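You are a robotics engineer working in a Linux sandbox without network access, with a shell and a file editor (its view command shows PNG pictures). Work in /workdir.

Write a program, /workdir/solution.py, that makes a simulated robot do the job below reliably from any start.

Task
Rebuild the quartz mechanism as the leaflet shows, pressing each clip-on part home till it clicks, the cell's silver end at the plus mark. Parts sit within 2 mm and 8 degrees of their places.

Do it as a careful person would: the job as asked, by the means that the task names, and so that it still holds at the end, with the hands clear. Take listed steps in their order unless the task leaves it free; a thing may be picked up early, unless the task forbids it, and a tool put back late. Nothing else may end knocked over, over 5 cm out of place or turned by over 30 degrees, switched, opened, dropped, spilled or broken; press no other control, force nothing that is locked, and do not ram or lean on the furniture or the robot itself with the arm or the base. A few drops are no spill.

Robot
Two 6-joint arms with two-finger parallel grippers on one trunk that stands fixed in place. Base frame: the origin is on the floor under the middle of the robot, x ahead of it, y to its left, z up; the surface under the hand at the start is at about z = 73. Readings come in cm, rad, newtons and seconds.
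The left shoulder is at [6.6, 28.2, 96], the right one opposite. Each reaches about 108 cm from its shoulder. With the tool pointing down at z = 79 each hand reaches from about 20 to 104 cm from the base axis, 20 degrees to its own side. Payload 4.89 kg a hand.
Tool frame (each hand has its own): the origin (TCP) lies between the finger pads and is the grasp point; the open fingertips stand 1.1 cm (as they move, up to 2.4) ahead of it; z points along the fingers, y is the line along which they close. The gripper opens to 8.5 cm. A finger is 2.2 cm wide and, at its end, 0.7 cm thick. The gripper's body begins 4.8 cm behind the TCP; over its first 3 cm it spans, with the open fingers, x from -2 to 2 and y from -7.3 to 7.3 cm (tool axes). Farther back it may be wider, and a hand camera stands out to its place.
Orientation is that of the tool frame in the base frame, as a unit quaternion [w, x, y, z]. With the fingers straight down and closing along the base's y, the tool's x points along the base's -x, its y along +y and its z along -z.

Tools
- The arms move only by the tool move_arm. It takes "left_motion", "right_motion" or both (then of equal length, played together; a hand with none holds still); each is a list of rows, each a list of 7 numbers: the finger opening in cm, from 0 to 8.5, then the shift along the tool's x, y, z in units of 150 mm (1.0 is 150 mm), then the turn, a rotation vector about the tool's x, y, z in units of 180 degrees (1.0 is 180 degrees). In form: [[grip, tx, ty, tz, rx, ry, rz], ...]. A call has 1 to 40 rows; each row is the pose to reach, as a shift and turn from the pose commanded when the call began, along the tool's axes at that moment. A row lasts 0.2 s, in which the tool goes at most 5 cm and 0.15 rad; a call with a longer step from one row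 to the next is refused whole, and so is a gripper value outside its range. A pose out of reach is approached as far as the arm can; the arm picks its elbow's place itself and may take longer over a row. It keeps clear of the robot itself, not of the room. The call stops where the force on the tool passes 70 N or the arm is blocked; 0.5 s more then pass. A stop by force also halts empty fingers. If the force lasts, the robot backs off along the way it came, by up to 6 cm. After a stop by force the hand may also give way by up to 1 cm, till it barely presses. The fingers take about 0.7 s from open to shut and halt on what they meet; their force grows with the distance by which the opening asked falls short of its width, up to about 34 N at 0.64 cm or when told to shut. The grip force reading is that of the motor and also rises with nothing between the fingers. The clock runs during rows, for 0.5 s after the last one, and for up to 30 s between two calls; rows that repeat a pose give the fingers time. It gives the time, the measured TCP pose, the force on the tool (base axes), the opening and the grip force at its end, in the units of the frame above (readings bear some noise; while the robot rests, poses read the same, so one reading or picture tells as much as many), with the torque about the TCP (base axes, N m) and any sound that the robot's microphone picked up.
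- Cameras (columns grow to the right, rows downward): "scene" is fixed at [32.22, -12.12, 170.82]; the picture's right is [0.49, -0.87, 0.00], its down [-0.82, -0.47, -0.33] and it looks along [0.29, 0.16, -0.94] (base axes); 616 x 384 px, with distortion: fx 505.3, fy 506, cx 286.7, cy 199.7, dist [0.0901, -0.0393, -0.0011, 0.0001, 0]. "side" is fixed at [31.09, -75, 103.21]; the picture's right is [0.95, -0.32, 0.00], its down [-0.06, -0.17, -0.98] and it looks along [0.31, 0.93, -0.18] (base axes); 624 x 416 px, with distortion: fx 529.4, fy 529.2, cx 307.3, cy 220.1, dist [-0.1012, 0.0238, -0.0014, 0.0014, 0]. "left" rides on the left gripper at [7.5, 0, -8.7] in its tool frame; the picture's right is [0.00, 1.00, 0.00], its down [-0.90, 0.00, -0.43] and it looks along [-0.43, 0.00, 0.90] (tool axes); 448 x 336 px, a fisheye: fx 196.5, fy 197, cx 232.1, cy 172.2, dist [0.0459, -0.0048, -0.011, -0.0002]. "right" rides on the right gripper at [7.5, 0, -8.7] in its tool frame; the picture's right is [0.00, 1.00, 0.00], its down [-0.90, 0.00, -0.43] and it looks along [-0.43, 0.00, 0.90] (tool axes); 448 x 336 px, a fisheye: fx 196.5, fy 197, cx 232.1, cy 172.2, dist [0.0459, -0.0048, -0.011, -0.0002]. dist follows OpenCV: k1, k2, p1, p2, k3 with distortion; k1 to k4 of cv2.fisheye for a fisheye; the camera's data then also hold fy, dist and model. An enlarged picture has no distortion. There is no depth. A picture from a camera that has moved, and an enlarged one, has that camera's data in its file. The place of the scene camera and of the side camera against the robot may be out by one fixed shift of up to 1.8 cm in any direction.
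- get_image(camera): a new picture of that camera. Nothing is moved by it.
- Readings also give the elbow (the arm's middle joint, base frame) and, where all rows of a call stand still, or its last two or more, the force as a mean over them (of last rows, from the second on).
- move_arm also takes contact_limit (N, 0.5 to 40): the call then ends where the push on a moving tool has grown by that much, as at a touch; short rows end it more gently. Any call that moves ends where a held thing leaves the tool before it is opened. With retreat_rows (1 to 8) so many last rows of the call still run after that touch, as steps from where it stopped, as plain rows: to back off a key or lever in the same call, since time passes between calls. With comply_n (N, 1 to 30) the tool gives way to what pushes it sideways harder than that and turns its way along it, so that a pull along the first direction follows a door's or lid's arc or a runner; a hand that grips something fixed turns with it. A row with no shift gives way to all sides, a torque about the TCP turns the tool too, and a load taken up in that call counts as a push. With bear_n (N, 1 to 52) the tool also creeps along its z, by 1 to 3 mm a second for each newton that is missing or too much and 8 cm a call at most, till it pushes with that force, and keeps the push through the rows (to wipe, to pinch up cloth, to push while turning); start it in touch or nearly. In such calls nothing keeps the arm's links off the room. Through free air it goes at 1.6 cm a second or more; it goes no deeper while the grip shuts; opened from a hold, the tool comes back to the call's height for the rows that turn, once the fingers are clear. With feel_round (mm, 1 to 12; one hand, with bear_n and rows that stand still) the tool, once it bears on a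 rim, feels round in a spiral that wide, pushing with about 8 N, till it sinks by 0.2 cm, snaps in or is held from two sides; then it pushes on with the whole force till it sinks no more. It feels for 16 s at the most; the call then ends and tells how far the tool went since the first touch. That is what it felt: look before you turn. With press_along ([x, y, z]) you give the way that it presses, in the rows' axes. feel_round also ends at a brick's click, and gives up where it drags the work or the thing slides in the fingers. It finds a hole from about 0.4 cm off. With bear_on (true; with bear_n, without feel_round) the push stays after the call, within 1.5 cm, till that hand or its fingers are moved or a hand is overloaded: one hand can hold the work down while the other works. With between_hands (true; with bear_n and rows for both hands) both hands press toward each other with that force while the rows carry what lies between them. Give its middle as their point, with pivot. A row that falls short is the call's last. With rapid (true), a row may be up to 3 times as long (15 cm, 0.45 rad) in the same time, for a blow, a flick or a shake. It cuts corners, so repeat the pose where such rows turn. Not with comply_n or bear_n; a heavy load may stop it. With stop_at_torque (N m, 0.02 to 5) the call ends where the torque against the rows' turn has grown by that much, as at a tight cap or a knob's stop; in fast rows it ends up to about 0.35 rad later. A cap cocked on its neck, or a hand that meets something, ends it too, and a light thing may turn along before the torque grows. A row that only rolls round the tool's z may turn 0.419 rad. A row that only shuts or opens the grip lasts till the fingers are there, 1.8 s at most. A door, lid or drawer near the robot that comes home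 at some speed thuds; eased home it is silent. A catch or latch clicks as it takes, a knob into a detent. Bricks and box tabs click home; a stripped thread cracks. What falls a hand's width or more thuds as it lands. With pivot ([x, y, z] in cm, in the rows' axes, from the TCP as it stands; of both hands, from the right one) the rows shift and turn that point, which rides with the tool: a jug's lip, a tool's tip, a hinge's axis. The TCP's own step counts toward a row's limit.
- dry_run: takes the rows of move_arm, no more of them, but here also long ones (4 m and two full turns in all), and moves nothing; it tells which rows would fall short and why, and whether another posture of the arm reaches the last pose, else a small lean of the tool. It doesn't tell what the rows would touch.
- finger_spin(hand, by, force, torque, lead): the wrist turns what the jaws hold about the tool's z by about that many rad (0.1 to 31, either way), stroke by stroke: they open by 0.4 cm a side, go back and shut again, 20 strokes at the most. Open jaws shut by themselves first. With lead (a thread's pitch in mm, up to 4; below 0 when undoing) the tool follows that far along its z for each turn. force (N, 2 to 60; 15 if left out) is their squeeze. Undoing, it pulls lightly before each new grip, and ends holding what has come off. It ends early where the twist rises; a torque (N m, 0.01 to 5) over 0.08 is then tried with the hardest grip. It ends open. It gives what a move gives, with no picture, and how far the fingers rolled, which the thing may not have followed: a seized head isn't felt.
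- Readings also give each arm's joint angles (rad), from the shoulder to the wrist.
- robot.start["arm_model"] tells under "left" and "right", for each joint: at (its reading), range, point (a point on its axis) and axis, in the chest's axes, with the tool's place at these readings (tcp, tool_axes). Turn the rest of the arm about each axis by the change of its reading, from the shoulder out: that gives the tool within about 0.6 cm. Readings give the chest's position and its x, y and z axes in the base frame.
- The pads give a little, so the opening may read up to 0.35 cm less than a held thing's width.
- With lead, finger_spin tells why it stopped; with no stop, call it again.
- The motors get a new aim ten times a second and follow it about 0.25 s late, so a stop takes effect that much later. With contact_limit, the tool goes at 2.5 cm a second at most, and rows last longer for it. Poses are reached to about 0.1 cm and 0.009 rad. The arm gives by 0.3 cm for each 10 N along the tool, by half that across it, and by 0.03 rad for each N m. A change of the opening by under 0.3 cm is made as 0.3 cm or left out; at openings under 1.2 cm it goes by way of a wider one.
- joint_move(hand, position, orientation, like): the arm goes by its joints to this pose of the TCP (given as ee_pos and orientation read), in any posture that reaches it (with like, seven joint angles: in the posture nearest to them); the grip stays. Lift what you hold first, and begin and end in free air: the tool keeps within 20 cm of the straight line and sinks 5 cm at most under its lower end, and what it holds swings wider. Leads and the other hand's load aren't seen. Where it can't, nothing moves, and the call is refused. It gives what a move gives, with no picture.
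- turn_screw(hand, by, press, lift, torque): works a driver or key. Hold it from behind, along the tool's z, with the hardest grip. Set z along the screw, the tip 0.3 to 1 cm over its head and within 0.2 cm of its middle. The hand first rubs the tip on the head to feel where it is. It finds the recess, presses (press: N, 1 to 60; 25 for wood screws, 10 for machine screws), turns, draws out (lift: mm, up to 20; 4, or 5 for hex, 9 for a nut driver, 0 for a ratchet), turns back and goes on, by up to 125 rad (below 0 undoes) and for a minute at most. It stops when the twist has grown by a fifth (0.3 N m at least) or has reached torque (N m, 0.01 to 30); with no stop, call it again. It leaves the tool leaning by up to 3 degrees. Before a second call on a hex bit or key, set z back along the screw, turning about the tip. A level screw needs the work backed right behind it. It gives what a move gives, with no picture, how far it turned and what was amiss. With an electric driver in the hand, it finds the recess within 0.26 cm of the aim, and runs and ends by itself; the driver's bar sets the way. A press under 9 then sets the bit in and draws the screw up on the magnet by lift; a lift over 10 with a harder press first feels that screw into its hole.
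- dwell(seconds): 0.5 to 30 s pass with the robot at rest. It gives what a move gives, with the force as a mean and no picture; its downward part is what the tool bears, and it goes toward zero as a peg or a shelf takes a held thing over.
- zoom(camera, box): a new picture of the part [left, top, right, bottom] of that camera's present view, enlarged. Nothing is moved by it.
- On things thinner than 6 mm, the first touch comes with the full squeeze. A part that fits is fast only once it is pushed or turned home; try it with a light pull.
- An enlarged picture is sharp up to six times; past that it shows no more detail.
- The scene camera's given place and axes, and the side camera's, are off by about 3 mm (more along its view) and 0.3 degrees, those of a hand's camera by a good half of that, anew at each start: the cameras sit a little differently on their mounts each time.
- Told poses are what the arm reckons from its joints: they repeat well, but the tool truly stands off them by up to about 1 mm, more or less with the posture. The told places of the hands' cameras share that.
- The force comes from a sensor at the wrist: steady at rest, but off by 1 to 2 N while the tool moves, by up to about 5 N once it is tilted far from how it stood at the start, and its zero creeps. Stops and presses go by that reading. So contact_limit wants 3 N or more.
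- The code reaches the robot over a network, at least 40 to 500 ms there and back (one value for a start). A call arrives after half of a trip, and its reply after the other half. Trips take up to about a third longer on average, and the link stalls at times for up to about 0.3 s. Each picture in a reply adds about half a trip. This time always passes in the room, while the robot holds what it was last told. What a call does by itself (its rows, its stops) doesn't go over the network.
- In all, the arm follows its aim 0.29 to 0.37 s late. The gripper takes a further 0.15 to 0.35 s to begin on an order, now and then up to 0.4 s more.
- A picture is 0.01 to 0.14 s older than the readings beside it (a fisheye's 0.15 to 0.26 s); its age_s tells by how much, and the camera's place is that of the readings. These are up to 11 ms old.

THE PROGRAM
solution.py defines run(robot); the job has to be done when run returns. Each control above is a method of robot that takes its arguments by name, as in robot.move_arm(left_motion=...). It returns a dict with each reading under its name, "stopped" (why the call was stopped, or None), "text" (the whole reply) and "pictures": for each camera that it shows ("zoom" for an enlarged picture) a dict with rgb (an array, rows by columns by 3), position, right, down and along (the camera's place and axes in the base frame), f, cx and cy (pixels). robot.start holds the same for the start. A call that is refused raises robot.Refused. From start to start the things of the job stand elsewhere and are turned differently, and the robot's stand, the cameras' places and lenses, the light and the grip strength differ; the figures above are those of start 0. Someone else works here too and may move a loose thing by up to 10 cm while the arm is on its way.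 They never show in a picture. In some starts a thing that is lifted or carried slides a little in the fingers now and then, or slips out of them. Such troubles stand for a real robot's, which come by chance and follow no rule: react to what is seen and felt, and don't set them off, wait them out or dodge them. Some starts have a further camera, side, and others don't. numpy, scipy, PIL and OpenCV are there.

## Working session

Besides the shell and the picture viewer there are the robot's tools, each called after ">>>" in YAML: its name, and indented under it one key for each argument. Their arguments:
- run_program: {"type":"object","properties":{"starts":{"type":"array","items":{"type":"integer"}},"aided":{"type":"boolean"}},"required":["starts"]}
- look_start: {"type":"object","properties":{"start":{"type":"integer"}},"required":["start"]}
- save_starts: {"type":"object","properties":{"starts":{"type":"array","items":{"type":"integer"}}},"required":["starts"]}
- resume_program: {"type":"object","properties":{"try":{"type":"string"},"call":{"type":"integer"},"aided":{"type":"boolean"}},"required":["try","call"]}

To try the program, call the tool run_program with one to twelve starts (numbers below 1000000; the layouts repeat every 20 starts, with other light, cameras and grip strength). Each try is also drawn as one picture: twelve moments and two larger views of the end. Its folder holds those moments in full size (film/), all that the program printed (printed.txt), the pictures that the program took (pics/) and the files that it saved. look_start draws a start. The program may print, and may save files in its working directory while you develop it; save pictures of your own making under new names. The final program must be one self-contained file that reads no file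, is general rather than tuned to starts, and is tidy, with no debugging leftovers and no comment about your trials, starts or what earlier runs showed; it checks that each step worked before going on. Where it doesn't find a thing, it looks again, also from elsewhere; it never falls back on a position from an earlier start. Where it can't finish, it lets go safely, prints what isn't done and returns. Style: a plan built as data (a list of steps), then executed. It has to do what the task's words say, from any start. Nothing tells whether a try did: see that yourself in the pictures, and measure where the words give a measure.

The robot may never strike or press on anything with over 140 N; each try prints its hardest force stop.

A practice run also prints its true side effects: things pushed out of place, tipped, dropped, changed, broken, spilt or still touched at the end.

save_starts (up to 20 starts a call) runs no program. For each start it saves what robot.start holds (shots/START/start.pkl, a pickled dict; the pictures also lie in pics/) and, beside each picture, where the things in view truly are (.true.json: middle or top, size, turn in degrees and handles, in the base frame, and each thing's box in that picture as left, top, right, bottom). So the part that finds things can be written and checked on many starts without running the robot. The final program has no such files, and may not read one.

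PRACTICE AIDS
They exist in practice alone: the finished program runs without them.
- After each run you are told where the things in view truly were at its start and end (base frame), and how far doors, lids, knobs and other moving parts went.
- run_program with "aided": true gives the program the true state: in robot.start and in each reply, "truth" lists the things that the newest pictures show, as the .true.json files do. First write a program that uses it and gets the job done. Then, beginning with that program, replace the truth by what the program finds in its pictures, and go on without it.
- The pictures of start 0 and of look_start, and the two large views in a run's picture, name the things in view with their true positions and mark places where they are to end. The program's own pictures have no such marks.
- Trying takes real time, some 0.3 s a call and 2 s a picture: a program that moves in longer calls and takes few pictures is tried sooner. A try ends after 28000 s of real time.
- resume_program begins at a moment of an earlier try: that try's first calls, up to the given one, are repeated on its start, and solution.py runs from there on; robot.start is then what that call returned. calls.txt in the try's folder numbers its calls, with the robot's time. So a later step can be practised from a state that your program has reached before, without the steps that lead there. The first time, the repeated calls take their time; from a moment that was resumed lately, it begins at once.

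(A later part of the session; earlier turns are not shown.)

```bash
cd /workdir && ls -la . src dev && cat build.py && cat src/head.py src/a_geometry.py
```

```text
.:
total 196
drwxr-xr-x  9 agent agent  4096 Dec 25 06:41 .
drwxr-xr-x 22 root  root   4096 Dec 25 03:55 ..
-rw-r--r--  1 agent agent  3033 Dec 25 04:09 base.py
-rw-r--r--  1 agent agent   479 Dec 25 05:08 brief.py
-rw-r--r--  1 agent agent   366 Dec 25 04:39 build.py
drwxr-xr-x  2 agent agent  4096 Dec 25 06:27 dev
-rw-r--r--  1 agent agent  2709 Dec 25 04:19 housing.pkl
-rw-r--r--  1 agent agent  2736 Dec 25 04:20 housing2.pkl
-rw-r--r--  1 agent agent   739 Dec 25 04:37 lib.py
-rw-r--r--  1 agent agent  1808 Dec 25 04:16 m1.py
-rw-r--r--  1 agent agent  1525 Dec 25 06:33 m10.py
-rw-r--r--  1 agent agent  1597 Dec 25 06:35 m11.py
-rw-r--r--  1 agent agent  2209 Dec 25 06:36 m12.py
-rw-r--r--  1 agent agent  2964 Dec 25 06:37 m13.py
-rw-r--r--  1 agent agent  1613 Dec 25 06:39 m14.py
-rw-r--r--  1 agent agent   471 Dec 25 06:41 m15.py
-rw-r--r--  1 agent agent  2761 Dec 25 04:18 m2.py
-rw-r--r--  1 agent agent   818 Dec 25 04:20 m3.py
-rw-r--r--  1 agent agent   917 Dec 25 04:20 m4.py
-rw-r--r--  1 agent agent  3657 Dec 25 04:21 m5.py
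-rw-r--r--  1 agent agent  2303 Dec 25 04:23 m6.py
-rw-r--r--  1 agent agent   927 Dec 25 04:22 m7.py
-rw-r--r--  1 agent agent  1061 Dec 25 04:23 m8.py
-rw-r--r--  1 agent agent  2194 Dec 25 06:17 m9.py
-rw-r--r--  1 agent agent  5351 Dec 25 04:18 meas.py
-rw-r--r--  1 agent agent   819 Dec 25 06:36 off.py
drwxr-xr-x  2 agent agent  4096 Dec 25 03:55 pics
drwxr-xr-x 34 agent agent  4096 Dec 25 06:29 runs
drwxr-xr-x 22 agent agent  4096 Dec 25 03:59 shots
-rw-r--r--  1 agent agent   325 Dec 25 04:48 show.py
-rw-r--r--  1 agent agent 34479 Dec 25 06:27 solution.py
drwxr-xr-x  2 agent agent  4096 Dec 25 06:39 src
drwxr-xr-x  3 agent agent  4096 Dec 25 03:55 start0
-rw-r--r--  1 agent agent  1195 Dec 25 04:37 t1.py
-rw-r--r--  1 agent agent   768 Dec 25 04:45 t2.py
-rw-r--r--  1 agent agent   618 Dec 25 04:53 t3.py
-rw-r--r--  1 agent agent   716 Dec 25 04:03 tri.py
-rw-r--r--  1 agent agent  1434 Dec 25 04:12 util.py
drwxr-xr-x  2 agent agent  4096 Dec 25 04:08 v

dev:
total 48
drwxr-xr-x 2 agent agent 4096 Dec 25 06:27 .
drwxr-xr-x 9 agent agent 4096 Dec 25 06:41 ..
-rw-r--r-- 1 agent agent 1044 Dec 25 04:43 t1.py
-rw-r--r-- 1 agent agent 9017 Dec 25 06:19 t2.py
-rw-r--r-- 1 agent agent  814 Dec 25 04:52 t3.py
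-rw-r--r-- 1 agent agent 8071 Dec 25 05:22 t4.py
-rw-r--r-- 1 agent agent  596 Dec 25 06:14 t5.py
-rw-r--r-- 1 agent agent  654 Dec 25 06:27 t6.py
-rw-r--r-- 1 agent agent 2945 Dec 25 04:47 trace.py

src:
total 60
drwxr-xr-x 2 agent agent 4096 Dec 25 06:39 .
drwxr-xr-x 9 agent agent 4096 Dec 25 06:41 ..
-rw-r--r-- 1 agent agent 7419 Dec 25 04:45 a_geometry.py
-rw-r--r-- 1 agent agent 8430 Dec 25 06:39 b_models.py
-rw-r--r-- 1 agent agent 7186 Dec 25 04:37 c_fitting.py
-rw-r--r-- 1 agent agent 6445 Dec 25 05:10 d_hand.py
-rw-r--r-- 1 agent agent 2608 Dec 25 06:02 e_parts.py
-rw-r--r-- 1 agent agent 6848 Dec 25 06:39 f_finding.py
-rw-r--r-- 1 agent agent  146 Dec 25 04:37 head.py
"""build.py [dev files...]: solution.py from src (+ dev wrappers)"""
import sys, glob
parts=['src/head.py']+sorted(glob.glob('src/?_*.py'))+['dev/%s.py'%a for a in sys.argv[1:]]
text=open(parts[0]).read()+''.join('\n\n'+open(p).read() for p in parts[1:])
compile(text,'solution.py','exec'); open('solution.py','w').write(text); print(len(text.splitlines()),'lines')
from collections import namedtuple

import cv2
import numpy as np
from numpy.linalg import inv, norm
from scipy.spatial.transform import Rotation
# ---------------------------------------------------------------- geometry

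def pose(x=0.0, y=0.0, z=0.0, yaw=0.0):
    """A 4 x 4 pose: a turn about z, then a shift."""
    c, s = np.cos(yaw), np.sin(yaw)
    return np.array([[c, -s, 0, x], [s, c, 0, y], [0, 0, 1, z], [0, 0, 0, 1.0]])


def twist(shift=(0, 0, 0), turn=(0, 0, 0)):
    """A pose from a shift and a rotation vector."""
    T = np.eye(4)
    T[:3, :3] = Rotation.from_rotvec(turn).as_matrix()
    T[:3, 3] = shift
    return T


def untwist(T):
    """The shift and the rotation vector of a pose, as six numbers."""
    return np.concatenate([T[:3, 3], Rotation.from_matrix(T[:3, :3]).as_rotvec()])


def carry(T, points):
    return np.asarray(points, float) @ T[:3, :3].T + T[:3, 3]


def yaw_of(T):
    return np.arctan2(T[1, 0], T[0, 0])


def tilt_of(T):
    return np.arccos(np.clip(T[2, 2], -1, 1))


def wrap(angle, period=2 * np.pi):
    return (angle + period / 2) % period - period / 2


def unit(v):
    return v / (np.linalg.norm(v, axis=-1, keepdims=True) + 1e-12)


def cross2(a, b):
    return a[..., 0] * b[..., 1] - a[..., 1] * b[..., 0]


def line_edge(a, b, step):
    """Points and tangents along a straight edge, its ends left out."""
    a, b = np.asarray(a, float), np.asarray(b, float)
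    n = max(1, int(np.linalg.norm(b - a) / step + 0.3))
    along = (np.arange(n)[:, None] + 0.7) / (n + 0.4)
    return np.hstack([a + along * (b - a), np.tile(unit(b - a), (n, 1))])


def ring_edge(x, y, r, z, step):
    """Points and tangents round a level circle."""
    a = np.linspace(0, 2 * np.pi, max(8, int(2 * np.pi * r / step + 0.3)), endpoint=False)
    c, s = np.cos(a), np.sin(a)
    return np.column_stack([x + r * c, y + r * s, z + 0 * a, -s, c, 0 * a])


def within_layer(points, eye, z0, z1):
    """The ends, in plan, of each line of sight's stretch between two heights."""
    way = eye - points
    rise = np.where(np.abs(way[:, 2]) < 1e-9, 1e-9, way[:, 2])
    t = np.sort([(z0 - points[:, 2]) / rise, (z1 - points[:, 2]) / rise], axis=0).clip(0, 1)
    a, b = (points[:, :2] + k[:, None] * way[:, :2] for k in t)
    return a, b, t[1] > t[0]


SKIN = 0.012


class Prism:
    """An upright prism. Its outline runs anticlockwise; holes are (x, y, r)."""

    def __init__(self, outline, z0, z1, holes=(), foot=True):
        self.outline, self.z0, self.z1 = np.array(outline, float), z0, z1
        self.holes, self.foot = holes, foot
        self.sides = np.roll(self.outline, -1, axis=0) - self.outline
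        inward = unit(self.sides)[:, ::-1] * [-1, 1]
        self.core = self.outline + SKIN * (inward + np.roll(inward, 1, axis=0))

    def edges(self, eye, step):
        found = [ring_edge(x, y, r, self.z1, step) for x, y, r in self.holes]
        for a, side in zip(self.outline, self.sides):
            for z in (self.z0, self.z1) if self.foot and self.z1 > self.z0 else (self.z1,):
                found.append(line_edge([*a, z], [*(a + side), z], step))
            if self.z1 - self.z0 > 0.35:
                found.append(line_edge([*a, self.z0], [*a, self.z1], step))
        return np.vstack(found)

    def crest(self, step):
        return np.vstack([np.linspace([*a, self.z1], [*(a + side), self.z1], 2 + int(norm(side) / step))
                          for a, side in zip(self.outline, self.sides)])

    def covers(self, plan):
        """Which of these points in plan lie inside the outline."""
        p, q = self.core, np.roll(self.core, -1, axis=0)
        x, y = plan[:, :1], plan[:, 1:2]
        at = p[:, 0] + (y - p[:, 1]) * (q[:, 0] - p[:, 0]) / (q[:, 1] - p[:, 1] + 1e-12)
        return (((p[:, 1] > y) != (q[:, 1] > y)) & (x < at)).sum(axis=1) % 2 == 1

    def hides(self, points, eye):
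        if self.z1 <= self.z0:
            return np.zeros(len(points), bool)
        a, b, met = within_layer(points, eye, self.z0 + SKIN, self.z1 - SKIN)
        met &= (np.maximum(a, b) > self.core.min(axis=0)).all(axis=1)
        met &= (np.minimum(a, b) < self.core.max(axis=0)).all(axis=1)
        a, b = a[met, None], b[met, None]
        p, q = self.core, np.roll(self.core, -1, axis=0)
        crossed = ((cross2(b - a, p - a) * cross2(b - a, q - a) < 0)
                   & (cross2(q - p, a - p) * cross2(q - p, b - p) < 0))
        met[met] = crossed.any(axis=1) | self.covers(a[:, 0])
        return met


def box(x0, x1, y0, y1, z0, z1, **more):
    return Prism([(x0, y0), (x1, y0), (x1, y1), (x0, y1)], z0, z1, **more)


class Post:
    """An upright cylinder, or a cone if its top has another radius; rims: which are seen."""

    def __init__(self, x, y, r, z0, z1, top=None, bore=None, rims=(0, 1)):
        self.at, self.r, self.z0, self.z1 = np.array([x, y], float), r, z0, z1
        self.top, self.bore, self.rims = top or r, bore, rims

    def edges(self, eye, step):
        ends = [(self.r, self.z0), (self.top, self.z1)]
        found = [ring_edge(*self.at, *ends[k], step) for k in self.rims]
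        if self.bore:
            found.append(ring_edge(*self.at, self.bore, self.z1, step))
        way = eye[:2] - self.at
        r_at_eye = self.r + (self.top - self.r) * (eye[2] - self.z0) / (self.z1 - self.z0)
        if np.hypot(*way) > 1.2 * abs(r_at_eye):
            for sign in (-1, 1):
                a = np.arctan2(way[1], way[0]) + sign * np.arccos(r_at_eye / np.hypot(*way))
                out = np.array([np.cos(a), np.sin(a)])
                found.append(line_edge(*([*(self.at + r * out), z] for r, z in ends), step))
        return np.vstack(found or [np.zeros((0, 6))])

    def crest(self, step):
        return np.vstack([ring_edge(*self.at, self.r + (self.top - self.r) * share,
                                    self.z0 + (self.z1 - self.z0) * share, step)[:, :3]
                          for share in np.linspace(0, 1, 2 + int((self.z1 - self.z0) / 0.5))])

    def hides(self, points, eye):
        a, b, met = within_layer(points, eye, self.z0 + SKIN, self.z1 - SKIN)
        t = (((self.at - a) * (b - a)).sum(axis=1) / (((b - a) ** 2).sum(axis=1) + 1e-12)).clip(0, 1)
        gap = np.linalg.norm(a + t[:, None] * (b - a) - self.at, axis=1)
        return met & (gap < min(self.r, self.top) - SKIN)


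class Lying:
    """A solid whose own z lies along x, at some height."""

    def __init__(self, solid, height):
        self.solid, self.T = solid, twist((0, 0, height), (0, np.pi / 2, 0))

    def edges(self, eye, step):
        found = self.solid.edges(carry(inv(self.T), eye), step)
        return np.hstack([carry(self.T, found[:, :3]), found[:, 3:] @ self.T[:3, :3].T])

    def crest(self, step):
        return carry(self.T, self.solid.crest(step))

    def hides(self, points, eye):
        return self.solid.hides(carry(inv(self.T), points), carry(inv(self.T), eye))


class Lines:
    """Straight edges that hide nothing."""

    def __init__(self, ends):
        self.ends = ends

    def edges(self, eye, step):
        return np.vstack([line_edge(a, b, step) for a, b in self.ends])

    def hides(self, points, eye):
        return np.zeros(len(points), bool)


def hidden(points, eye, things):
    """Which points the things, given as (solids, pose), hide from the eye."""
    out = np.zeros(len(points), bool)
    for solids, T in things:
        back = inv(T)
        local, local_eye = carry(back, points), carry(back, eye)
        for solid in solids:
            out |= solid.hides(local, local_eye)
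    return out
```

```bash
cd /workdir && cat src/b_models.py
```

```text
# ---------------------------------------------------------------- shapes, in cm
# The housing's frame: x to the plus mark, y to the cell, z up from its floor.

def peg(x, y, r, z0, z1, tip=0.05):
    return [Post(x, y, r, z0, z1 - 0.21, rims=(0,)), Post(x, y, r, z1 - 0.21, z1, top=tip, rims=(1,))]


def socket(x0, x1, y0, y1, wall_x, wall_y, z0=0.0, z1=0.485):
    return [box(x0 - wall_x, x1 + wall_x, y0 - wall_y, y1 + wall_y, z0, z1), box(x0, x1, y0, y1, z1, z1)]


ARBORS = {"rotor": (-2.7, -2.5, 0.0), "white gear": (-1.7, -1.309, 0.294),
          "yellow gear": (-0.269, -2.309, 0.514), "blue gear": (0.992, -1.248, 0.735),
          "red gear": (2.302, -2.558, 0.956), "green gear": (2.9, -0.337, 0.956)}
PILLARS = [(-2.0, -4.0), (4.0, -4.0), (-0.3, -0.1)]
FLOOR_HEIGHT = 1.47
RIM = 0.39


def housing_shape():
    arm, bar = 0.357, 0.07
    plus = np.array([(arm, -bar), (arm, bar), (bar, bar)])
    plus = np.vstack([plus @ pose(yaw=k * np.pi / 2)[:2, :2].T for k in range(4)])
    shape = [box(-5.04, 5.04, -4.752, 4.836, RIM, RIM), box(-4.813, 4.813, -4.525, 4.609, RIM, RIM),
             box(-4.813, 4.813, 0.95, 1.106, 0, 0.4), box(-1.39, 1.39, 4.836, 5.867, 0, 0),
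             Prism(plus + (3.897, 3.428), 0, 0), box(-4.242, -3.58, 3.469, 3.787, 0, 0)]
    shape += socket(-2.653, 1.253, 0.534, 0.789, 0.19, 0.166)
    for name, (x, y, z) in ARBORS.items():
        shape += peg(x, y, 0.122, z, 3.4 if name == "green gear" else 1.8, 0.04)
        shape += [Post(x, y, 0.28, 0, z)] if z else []
    for x, y in PILLARS:
        shape += [Post(x, y, 0.3, 0, 1.935)] + peg(x, y, 0.147, 1.935, 2.365)
    shape += peg(-3.9, -3.0, 0.149, 0, 0.814) + peg(-3.9, 0.05, 0.149, 0, 0.814)
    for side in (-1, 1):
        shape += peg(side * 4.63, -4.33, 0.197, 0, 1.1, 0.08) + peg(side * 4.63, 0.73, 0.197, 0, 1.1, 0.08)
        shape += peg(side * 0.8, 5.397, 0.175, 0, 0.604)
        shape += socket(*sorted((side * 2.583, side * 2.801)), 2.709, 3.993, 0.185, 0.202)
        clip = sorted((side * 1.514, side * 1.888))
        shape += [box(*clip, 2.314, 2.576, 0, 1.245), box(*clip, 4.126, 4.389, 0, 1.245),
                  box(*clip, 2.576, 4.126, 0, 0.49)]
    return shape


def gear_shape(teeth, tip, height):
    angles = (np.arange(teeth)[:, None] + [-0.44, -0.17, 0.17, 0.44]) * 2 * np.pi / teeth
    outline = np.dstack([np.cos(angles), np.sin(angles)]) * (tip - np.array([[0.11], [0], [0], [0.11]]))
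    return [Prism(outline.reshape(-1, 2), 0, 0.135, foot=False),
            Post(0, 0, 0.28, 0.4 if height > 1 else 0.15, height, bore=0.14, rims=(1,))]


BRIDGE = [(-2.4, -4.4), (-1.6, -4.4), (-0.8, -3), (2, -3.3), (3.6, -4.4), (4.4, -4.4), (4.4, -3.6),
          (0.2, 0.3), (-0.8, 0.3), (-2.2, -0.9), (-3.2, -2.2), (-3.2, -2.9)]
BRIDGE_MIDDLE = np.array([0.0, -2.05])


def bridge_shape():
    holes = [(*(at - BRIDGE_MIDDLE), 0.2) for at in np.array(PILLARS)]
    bumps = [Post(*(at[:2] - BRIDGE_MIDDLE), 0.24, 0.266, 0.296, rims=(1,))
             for at in np.array(list(ARBORS.values())[:5])]
    return [Prism(BRIDGE - BRIDGE_MIDDLE, 0, 0.266, holes)] + bumps


HOUSING = housing_shape()
SHAPES = {
    "stator plate": [Prism([(-0.476, -1.906), (1.939, -1.906), (1.939, -0.148), (0.482, -0.148),
                            (0.482, 1.94), (-0.476, 1.94)], 0, 0.145,
                           [(0, -1.525, 0.211), (0, 1.525, 0.211), (1.2, -1.025, 0.554)])],
    "rotor": [Post(0, 0, 0.453, 0, 0.184), Post(0, 0, 0.38, 0.184, 0.5, rims=()),
              Post(0, 0, 0.28, 0.5, 1.85, bore=0.14, rims=(1,))],
    "copper coil": [box(-0.486, 0.486, -1.917, 1.917, 0, 0.148, holes=[(0, -1.525, 0.2), (0, 1.525, 0.2)]),
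                    box(-0.5, 0.5, 1.047, 1.138, 0.148, 1.248), box(-0.5, 0.5, -1.138, -1.047, 0.148, 1.248)],
    "circuit card": [box(-1.9, 1.9, -0.083, 0.083, 0, 1.85)],
    "white gear": gear_shape(40, 1.26, 1.57),
    "yellow gear": gear_shape(46, 1.465, 1.36),
    "blue gear": gear_shape(43, 1.36, 1.14),
    "red gear": gear_shape(49, 1.56, 0.91),
    "green gear": gear_shape(26, 0.86, 0.92),
    "bridge plate": bridge_shape(),
    "silver contact": [box(-0.064, 0.064, -0.6, 0.6, 0, 1.8)],
    "gold contact": [box(-0.064, 0.064, -0.6, 0.6, 0, 1.8)],
    "smoky cover": [box(-5.03, 5.03, -2.925, 2.925, 0, 2.05, holes=[(2.89, 1.46, 0.3)])],
    "hanger plate": [Prism([(-1.5, -0.5), (1.5, -0.5), (1.5, 1.4), (0.7, 2.5), (-0.7, 2.5), (-1.5, 1.4)],
                           0, 0.135, [(-0.8, 0, 0.224), (0.8, 0, 0.224), (0, 1.5, 0.425)])],
    "setting wheel": [Post(0, 0, 0.75, 0, 1.03), Post(0, 0, 0.75, 1.03, 1.13, top=0.65, rims=(1,))],
    "red cell": [Lying(Post(0, 0, 0.72, -2.42, 1.364), 0.72), Lying(Post(0, 0, 0.72, 1.364, 2.42, rims=(1,)), 0.72),
                 Lying(Post(0, 0, 0.266, 2.42, 2.525), 0.72)],
}

# The boards hold these parts ready, on pegs or leaning in slots. Their frames lie on the table.
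BOARDS = {
    "parts board": {"stator plate": (1.54, 5.47, 1.86), "copper coil": (-7.86, -0.94, 1.86),
                    "bridge plate": (-6.05, 5.01, 1.86), "hanger plate": (7.34, 4.15, 1.86),
                    "circuit card": (-2.71, -0.97, 1.0), "gold contact": (2.92, -1.0, 1.0),
                    "silver contact": (7.16, -1.0, 1.0)},
    "gear board": {"blue gear": (-5.5, 2.84, 1.86), "red gear": (5.5, 2.84, 1.86),
                   "green gear": (0.0, -2.75, 1.86)},
}
SLOTS = {"circuit card": socket(-1.99, 1.99, -0.15, 0.15, 0.39, 0.38, 0, 0.65),
         "gold contact": socket(-0.135, 0.135, -0.665, 0.665, 0.395, 0.4, 0, 0.65),
         "silver contact": socket(-0.135, 0.135, -0.665, 0.665, 0.395, 0.4, 0, 0.65)}
JIG = [box(-7.2, 7.2, -5.35, 5.35, -FLOOR_HEIGHT, -0.9), box(-5.6, 5.6, -5.35, 5.35, -FLOOR_HEIGHT, 0)]
SHAPES.update({
    "housing": HOUSING + JIG,
    "leaflet": [box(-21, 21, 0.58 * z, 0.58 * z + 1, z - 1, z) for z in np.arange(1, 28, 1.5)],
    "parts board": [box(-9.9, 9.9, -8.53, 8.53, 0, 1)]
    + [Post(x, y, 0.2, 1, 2.2) for x in (-6.35, -2.75) for y in (-5.0, -6.9)]
    + [box(x - 1, x + 1, y - 1, y + 1, 1, 2.6) for x, y, _ in BOARDS["parts board"].values()],
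    "gear board": [box(-8.1, 8.1, -5.48, 5.48, 0, 1)]
    + [Post(x, y, 0.28, 1, 2.7) for x in (-5.5, 0, 5.5) for y in (2.84, -2.75)],
})

# The hand's frame is the tool's, turned upright: z up, x toward the camera.
UPRIGHT = np.diag([1.0, -1, -1, 1])
PAD_HALF, PAD_THICK, PAD_LONG = 1.1, 0.662, 3.705


def tip_depth(gap):
    """How far below the hand's origin the fingers end; they swing on links."""
    return np.sqrt(5.715 ** 2 - (gap / 2 - 0.575) ** 2) - 3.236


def finger_shape(gap):
    z, shape = -tip_depth(gap), []
    for side in (-1, 1):
        pad, back, link = (sorted(side * (gap / 2 + np.array(span)))
                           for span in ((-0.03, 0.72), (0.7, 1.35), (0.4, 2.2)))
        shape += [box(-PAD_HALF, PAD_HALF, *pad, z, z + PAD_LONG), box(-0.8, 0.8, *back, z + 0.6, z + PAD_LONG),
                  box(-1.4, 1.4, *link, z + PAD_LONG, z + 8)]
    return shape


def pad_lines(gap, side):
    """The edges of one pad that its hand's camera sees."""
    x, tip = PAD_HALF, -tip_depth(gap)
    low, end, top = tip + 0.65, tip + 0.315, tip + PAD_LONG
    face, seam, back = side * (gap / 2 + np.array([0, 0.158, PAD_THICK]))
    return [Lines([((x, face, top), (x, back, top)), ((x, seam, low), (x, seam, top)),
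                   ((x, back, low), (x, back, top)), ((-x, face, top), (-x, seam, top)),
                   ((x, face, top), (-x, face, top)), ((-x, face, low + 0.4), (-x, face, top)),
                   ((x, face, end), (x, back, end))])]


def cloud(shape, T, step=0.12):
    """Points along the upper edges of a shape."""
    return carry(T, np.vstack([solid.crest(step) for solid in shape]))


def clearance(points, hand, shut, opened):
    """The room that points leave to a hand that comes from above and moves its fingers."""
    x, y, z = carry(inv(hand), points).T
    x, y, tip, room = np.abs(x), np.abs(y), -tip_depth(shut), np.inf
    for half, near, far, low in ((PAD_HALF, shut / 2, opened / 2 + 0.72, tip),
                                 (0.8, shut / 2, opened / 2 + 1.35, tip + 0.6),
                                 (1.6, 0, opened / 2 + 2.4, tip + 3.2), (2.0, 0, 7.3, 4.0)):
        beyond = np.array([x - half, near - y, y - far, low - z])
        room = np.minimum(room, norm(beyond.clip(0), axis=0) + beyond.max(axis=0).clip(None, 0))
    return np.min(room, initial=np.inf)
```

```bash
cd /workdir && cat src/c_fitting.py src/d_hand.py src/e_parts.py
```

```text
# ---------------------------------------------------------------- fitting shapes to pictures

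Fit = namedtuple("Fit", "pose support")
BINS = 8


class View:
    """A picture without distortion, and where its camera stood."""

    def __init__(self, picture, camera, shades=()):
        self.rgb, self.camera, self.shades = picture["rgb"], camera, list(shades)
        self.f, self.centre = picture["f"], np.array([picture["cx"], picture["cy"]])
        self.eye, self.size = camera[:3, 3], np.array(self.rgb.shape[1::-1])
        self.smooth = cv2.GaussianBlur(self.rgb.astype(np.float32), (0, 0), 0.7)

    def project(self, points):
        seen = carry(inv(self.camera), points)
        return self.f * seen[..., :2] / seen[..., 2:] + self.centre

    def on_level(self, pixels, z):
        """Where the lines of sight through these pixels meet a level plane."""
        flat = (np.asarray(pixels, float) - self.centre) / self.f
        way = np.concatenate([flat, np.ones_like(flat[..., :1])], axis=-1) @ self.camera[:3, :3].T
        return self.eye + way * (z - self.eye[2]) / way[..., 2:]

    def inside(self, pixels, margin=0):
        return ((pixels > margin) & (pixels < self.size - 1 - margin)).all(axis=-1)

    def sample(self, pixels):
        return cv2.remap(self.smooth, pixels.astype(np.float32), None, cv2.INTER_CUBIC,
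                         borderMode=cv2.BORDER_REPLICATE)

    def outline(self, shape, T, shades=(), spacing=5.0):
        """The shape's edges that this view sees, as points and tangents in the shape's frame."""
        step = spacing * norm(self.eye - T[:3, 3]) / self.f
        edges = np.vstack([solid.edges(carry(inv(T), self.eye), step) for solid in shape])
        edges = edges[self.inside(self.project(carry(T, edges[:, :3])), 6)]
        return edges[~hidden(carry(T, edges[:, :3]), self.eye, [(shape, T), *shades, *self.shades])]

    def trace(self, edges, T):
        """Pixels and normals of edges in the picture."""
        pixels = self.project(carry(T, edges[:, :3]))
        ahead = self.project(carry(T, edges[:, :3] + 1e-3 * edges[:, 3:]))
        return pixels, unit(ahead - pixels)[:, ::-1] * [1, -1]

    def edge_offsets(self, pixels, normals, reach):
        """How far along each normal the picture has an edge, and how clear that is (0 to 1)."""
        steps = np.arange(-reach - 1, reach + 1.01, 0.5)
        across = pixels[:, None] + steps[None, :, None] * normals[:, None]
        along = normals[:, None, ::-1] * [-1, 1]
        profile = sum(self.sample(across + k * along) for k in (-1.5, 0, 1.5)) / 3
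        slope, steps = norm(profile[:, 2:] - profile[:, :-2], axis=2), steps[2:-2]
        left, middle, right = slope[:, :-2], slope[:, 1:-1], slope[:, 2:]
        peaks = middle * (middle >= left) * (middle > right) * np.exp(-(steps / reach) ** 2)
        best = np.arange(len(peaks)), peaks.argmax(axis=1)
        a, b, c = left[best], middle[best], right[best]
        clear = np.clip((b / (profile.mean(axis=(1, 2)) + 20) - 0.03) / 0.12, 0, 1) * (peaks[best] > 0)
        return np.where(clear > 0, steps[best[1]] + 0.25 * (a - c) / (a - 2 * b + c - 1e-6), 0), clear

    def edge_maps(self, slack):
        """For each direction, how clearly an edge runs so within slack pixels of each pixel."""
        dx, dy = (cv2.Sobel(self.smooth, -1, *order) / 8 for order in ((1, 0), (0, 1)))
        light = cv2.blur(self.smooth.mean(axis=2), (9, 9)) + 20
        angles = np.arange(BINS) * np.pi / BINS
        slopes = np.array([norm(np.cos(a) * dx + np.sin(a) * dy, axis=2) / light for a in angles])
        whole = slopes.max(axis=0) + 1e-6
        maps = (slopes / whole) ** 8 * whole ** 2 / (whole ** 2 + 0.05 ** 2)
        disc = cv2.getStructuringElement(cv2.MORPH_ELLIPSE, (2 * slack + 1,) * 2)
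        maps = [cv2.GaussianBlur(cv2.dilate(m.astype(np.float32), disc), (0, 0), 1.0) for m in maps]
        return [m - cv2.blur(m, (41, 41)) / 2 for m in maps]


def search(shape, poses, view, radius, shades=(), slack=1):
    """Each pose, shifted on its level by up to radius to where it matches best; the best first."""
    span = int(np.ceil(radius * view.f / norm(view.eye - poses[0][:3, 3])))
    maps = [np.pad(m, span) for m in view.edge_maps(slack)]
    found = []
    for T in poses:
        edges = view.outline(shape, T, shades)
        if len(edges) < 8:
            continue
        pixels, normals = view.trace(edges[::1 + len(edges) // 250], T)
        bins = np.round(np.arctan2(normals[:, 1], normals[:, 0]) * BINS / np.pi).astype(int) % BINS
        score = sum(maps[k][v:v + 2 * span + 1, u:u + 2 * span + 1]
                    for k, (u, v) in zip(bins, np.round(pixels).astype(int))) / len(bins)
        shift = np.array(np.unravel_index(score.argmax(), score.shape))[::-1] - span
        middle = carry(T, edges[:, :3].mean(axis=0))
        moved = view.on_level(view.project(middle) + shift, middle[2]) - middle
        found.append(Fit(twist(moved) @ T, float(score.max())))
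    return sorted(found, key=lambda match: -match.support)


def fit(shape, T, views, play, shades=(), reaches=(6, 4, 3, 2.5, 2, 2), prior=None, frame=None):
    """The pose at which the shape's edges lie on the pictures'.

    It may leave the prior pose by about play (three shifts, three turns), reckoned in the given
    frame. The support is the share of the edges that the pictures bear out.
    """
    prior = T if prior is None else prior
    frame = prior if frame is None else frame
    local = inv(frame) @ prior
    state, stiffness = untwist(inv(frame) @ T @ inv(local)), np.maximum(play, 1e-5) ** -2.0
    for count, reach in enumerate(reaches):
        if count % 3 == 0:
            outlines = [(view, view.outline(shape, T, shades)) for view in views]
            outlines = [(view, edges) for view, edges in outlines if len(edges)]
        if not outlines:
            return Fit(T, 0.0)
        slopes, offsets, clear = [], [], []
        for view, edges in outlines:
            pixels, normals = view.trace(edges, T)
            seen = carry(inv(view.camera) @ T, edges[:, :3])
            pull = np.column_stack([normals, -(normals * seen[:, :2]).sum(axis=1) / seen[:, 2]])
            pull = view.f / seen[:, 2:] * pull @ view.camera[:3, :3].T @ frame[:3, :3]
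            lever = carry(inv(frame) @ T, edges[:, :3]) - state[:3]
            slopes.append(np.hstack([pull, np.cross(lever, pull)]))
            for kept, more in zip((offsets, clear), view.edge_offsets(pixels, normals, reach)):
                kept.append(more)
        slopes, offsets, clear = np.vstack(slopes), np.concatenate(offsets), np.concatenate(clear)
        change = np.zeros(6)
        for _ in range(4):
            weights = clear / (1 + ((offsets - slopes @ change) / (0.3 * reach)) ** 2) ** 2 / 4
            change = np.linalg.solve(slopes.T @ (slopes * weights[:, None]) + np.diag(stiffness),
                                     slopes.T @ (weights * offsets) - stiffness * state)
        state = state + change
        T = frame @ twist(state[:3], state[3:]) @ local
    borne_out = np.minimum(3 * clear, 1) * (np.abs(offsets - slopes @ change) < 0.9)
    return Fit(T, float(borne_out.mean()))
# ---------------------------------------------------------------- one arm and its camera

class Trouble(Exception):
    """A step that did not work out."""


def camera_pose(picture):
    axes = np.column_stack([picture["right"], picture["down"], picture["along"]])
    return twist(picture["position"], Rotation.from_matrix(axes).as_rotvec())


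class Hand:
    """Poses are those of the upright hand frame: `at` as measured, `aim` as commanded."""

    def __init__(self, robot, side):
        self.robot, self.side, self.grip, self.sounds = robot, side, 8.5, []
        self.read(robot.start)
        self.aim = self.at
        self.lens = robot.start["pictures"][side]
        self.mount = inv(self.at) @ camera_pose(self.lens)
        self.pivot = np.array(robot.start["arm_model"][side]["point"][0][:2])

    def read(self, reply):
        w, x, y, z = reply[self.side + "_orientation"]
        self.at = twist(reply[self.side + "_ee_pos"], Rotation.from_quat([x, y, z, w]).as_rotvec()) @ UPRIGHT
        self.gap = max(reply[self.side + "_finger_gap"], 0.0)
        self.force = np.array(reply.get(self.side + "_mean force", reply[self.side + "_contact_force"]))

    def rows(self, poses):
        steps = [untwist(UPRIGHT @ inv(self.aim) @ T @ UPRIGHT) for T in poses]
        return [[float(v) for v in (self.grip, *step[:3] / 15, *step[3:] / np.pi)] for step in steps]

    def send(self, poses, **options):
        """One call through these poses. Tells whether it was stopped."""
        reply = self.robot.move_arm(**{self.side + "_motion": self.rows(poses)}, **options)
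        self.read(reply)
        self.sounds += [line for line in reply["text"].lower().splitlines() if line.startswith("heard")]
        self.aim = self.at if reply["stopped"] else poses[-1]
        return bool(reply["stopped"])

    def twist_of(self, T):
        """The wrist's turn at a pose, from the middle of its range."""
        way = T[:2, 3] - self.pivot
        pan = np.arctan2(way[1], way[0]) - np.sign(-self.pivot[1]) * np.arcsin(min(13.8 / norm(way), 1))
        return wrap(yaw_of(T) - pan - np.pi)

    def line(self, start, end, step=4.5):
        """Poses along a straight line; the wrist turns through the middle of its range."""
        turn = wrap(yaw_of(end) - yaw_of(start))
        turn += 2 * np.pi * np.round((self.twist_of(end) - self.twist_of(start) - turn) / (2 * np.pi))
        shift = end[:3, 3] - start[:3, 3]
        lean = untwist(inv(start) @ pose(yaw=-turn) @ end)[3:]
        count = int(np.ceil(max(norm(shift) / step, (abs(turn) + norm(lean)) / 0.145, 1)))
        poses = []
        for share in np.arange(1, count + 1) / count:
            T = pose(yaw=share * turn) @ start @ twist(turn=share * lean)
            T[:3, 3] = start[:3, 3] + share * shift
            poses.append(T)
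        return poses

    def go(self, *stations, grip=None, step=4.5, rest=0):
        """Through free air by way of these poses."""
        self.grip = self.grip if grip is None else grip
        poses = [self.aim]
        for T in stations:
            poses += self.line(poses[-1], T, step)
        poses = poses[1:] + poses[-1:] * rest
        while poses:
            turned = [norm(untwist(inv(self.aim) @ T)[3:]) > 2.8 for T in poses[:40]] + [True]
            batch, poses = poses[:turned.index(True)], poses[turned.index(True):]
            if self.send(batch) or norm(self.at[:3, 3] - batch[-1][:3, 3]) > 0.6:
                self.aim = self.at
                raise Trouble(f"the {self.side} arm did not get through")

    def settle(self, T, within=0.025, tries=6):
        """The joints stick, so rock the hand into place and correct by the readings."""
        for _ in range(tries):
            miss = T[:3, 3] - self.at[:3, 3]
            if norm(miss[:2]) <= within and abs(miss[2]) <= 2 * within:
                return
            lag = np.clip(self.aim[:3, 3] - self.at[:3, 3], -0.06, 0.06)
            goal = twist(lag / 2) @ T
            self.send([twist(np.array([0.07, 0.07, 0.05]) * swing) @ goal
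                       for swing in (1.5, -1.5, 1, -1, 0.6, -0.6, 0.3, -0.3, 0)])

    def lower(self, depth, limit=4.0):
        """Down by depth, or till it touches. Tells whether it did."""
        return self.send(self.line(self.aim, pose(z=-depth) @ self.aim, 0.4), contact_limit=limit)

    def rise(self, height, step=2.0, rest=0):
        self.go(pose(z=height) @ self.aim, step=step, rest=rest)

    def fingers(self, grip):
        self.grip = grip
        self.send([self.aim] * 2)

    def pixels(self, points):
        """Where points in the base frame lie in the whole fisheye picture."""
        seen, k = carry(inv(self.at @ self.mount), points), self.lens["dist"]
        off = norm(seen[..., :2], axis=-1, keepdims=True) + 1e-9
        angle = np.arctan2(off, seen[..., 2:])
        bent = angle * np.polyval([*k[::-1], 1], angle ** 2)
        return seen[..., :2] / off * bent * (self.lens["f"], self.lens["fy"]) + (self.lens["cx"], self.lens["cy"])

    def look(self, point, radius):
        """An enlarged picture of what lies within radius of the point."""
        size = np.array(self.lens["rgb"].shape[1::-1])
        distance = norm(np.asarray(point) - (self.at @ self.mount)[:3, 3])
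        half = np.clip(self.lens["f"] * np.arctan(radius / distance), 30, 110)
        middle = np.clip(self.pixels(point), half, size - half)
        reply = self.robot.zoom(camera=self.side, box=[float(v) for v in (*middle - half, *middle + half)])
        return View(reply["pictures"]["zoom"], self.at @ self.mount, [(finger_shape(self.gap), self.at)])

    def calibrate(self):
        """Finds the camera's true place on its mount from the pads it sees. Tells whether it did."""
        view = self.look(carry(self.at, (0, 0, -0.8)), 2.3)
        view.shades = []
        pads = [pad_lines(self.gap, side) for side in (-1, 1)]
        start = search(pads[0] + pads[1], [self.at], view, 0.8, slack=3)[0].pose
        start = fit(pads[0] + pads[1], start, [view], [0.5] * 3 + [0] * 3, reaches=(14, 10, 8, 6, 4, 3)).pose
        fits = [fit(pad, start, [view], [0.5] * 3 + [0] * 3, reaches=(4, 3, 2, 2)) for pad in pads]
        shifts = [(inv(self.at) @ found.pose)[:3, 3] for found in fits]
        if min(found.support for found in fits) < 0.45 or norm(shifts[0] - shifts[1]) > 0.2:
            return False
        self.mount = twist(-np.mean(shifts, axis=0)) @ self.mount
        return True
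# ---------------------------------------------------------------- how each part is held and seated

def tips(x, y, z, heading, pitch=0.0, roll=0.0):
    """A place for the point between the fingertips; heading is the camera's side, in degrees."""
    return pose(x, y, z, np.radians(heading)) @ twist(turn=np.radians([roll, pitch, 0]))


def hand_at(fingertips, gap):
    return fingertips @ pose(z=tip_depth(gap))


# seat: its place in the housing. grip: the fingertips in its own frame. width: between the pads.
# entry: how far over its seat it first meets its pins or slot. period: the turn after which it
# looks the same (0: any). push: where shut fingers press it home, if it clips on.
Part = namedtuple("Part", "seat grip width entry period push")
WHOLE, HALF = 2 * np.pi, np.pi


def gear(name, heading, teeth):
    x, y, z = ARBORS[name]
    entry = (3.4 if name == "green gear" else 1.8) - z
    return Part(pose(x, y, z), tips(0, 0, 1.4 - z, heading), 0.56, entry, WHOLE / teeth if teeth else 0, None)


PARTS = {
    "stator plate": Part(pose(-3.9, -1.475), tips(0, 0.6, 0.07, -90, -10), 0.96, 0.81, WHOLE,
                         tips(0, 0.1, 0.145, -90)),
    "rotor": gear("rotor", -50, 0),
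    "copper coil": Part(pose(-3.9, -1.475, 0.145), tips(0, 0.6, 0.72, -90), 1.0, 0.67, HALF,
                        tips(-0.1, 0, 1.248, -90)),
    "circuit card": Part(pose(-0.7, 0.661), tips(1.95, 0, 1.4, 180), 0.166, 0.485, WHOLE,
                         tips(0, 0.4, 1.85, 180)),
    "white gear": gear("white gear", -128, 40),
    "yellow gear": gear("yellow gear", -52, 46),
    "blue gear": gear("blue gear", -58, 43),
    "green gear": gear("green gear", -160, 25),
    "red gear": gear("red gear", -60, 49),
    "bridge plate": Part(pose(*BRIDGE_MIDDLE, 1.935), tips(0.6, -1.2, -0.25, -90), 7.6, 0.43, WHOLE,
                         tips(0.4, -0.2, 0.296, -90)),
    "silver contact": Part(pose(-2.692, 3.351), tips(0, 0.3, 1.36, -90), 0.128, 0.485, HALF,
                           tips(-0.33, 0, 1.8, -90)),
    "gold contact": Part(pose(2.692, 3.351), tips(0, 0.3, 1.36, -90), 0.128, 0.485, HALF,
                         tips(0.33, 0, 1.8, -90)),
    "smoky cover": Part(pose(0, -1.8, RIM), tips(0, 0, 1.1, 0), 5.88, 0.71, WHOLE, tips(0, 0, 2.2, -90)),
    "hanger plate": Part(pose(0, 5.397), tips(0, 0.8, -0.4, -90), 3.0, 0.6, WHOLE, tips(0, 1.05, 0.135, -90)),
    "setting wheel": Part(pose(2.9, -0.337, 2.62), tips(0, 0, 0.4, -90), 1.5, 0.78, 0, tips(0, 0, 1.13, -90)),
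    "red cell": Part(pose(0, 3.351, 0.49), tips(0, 0, 0.4, 0), 1.44, 1.0, WHOLE, tips(0, 0, 1.44, -90)),
}
```

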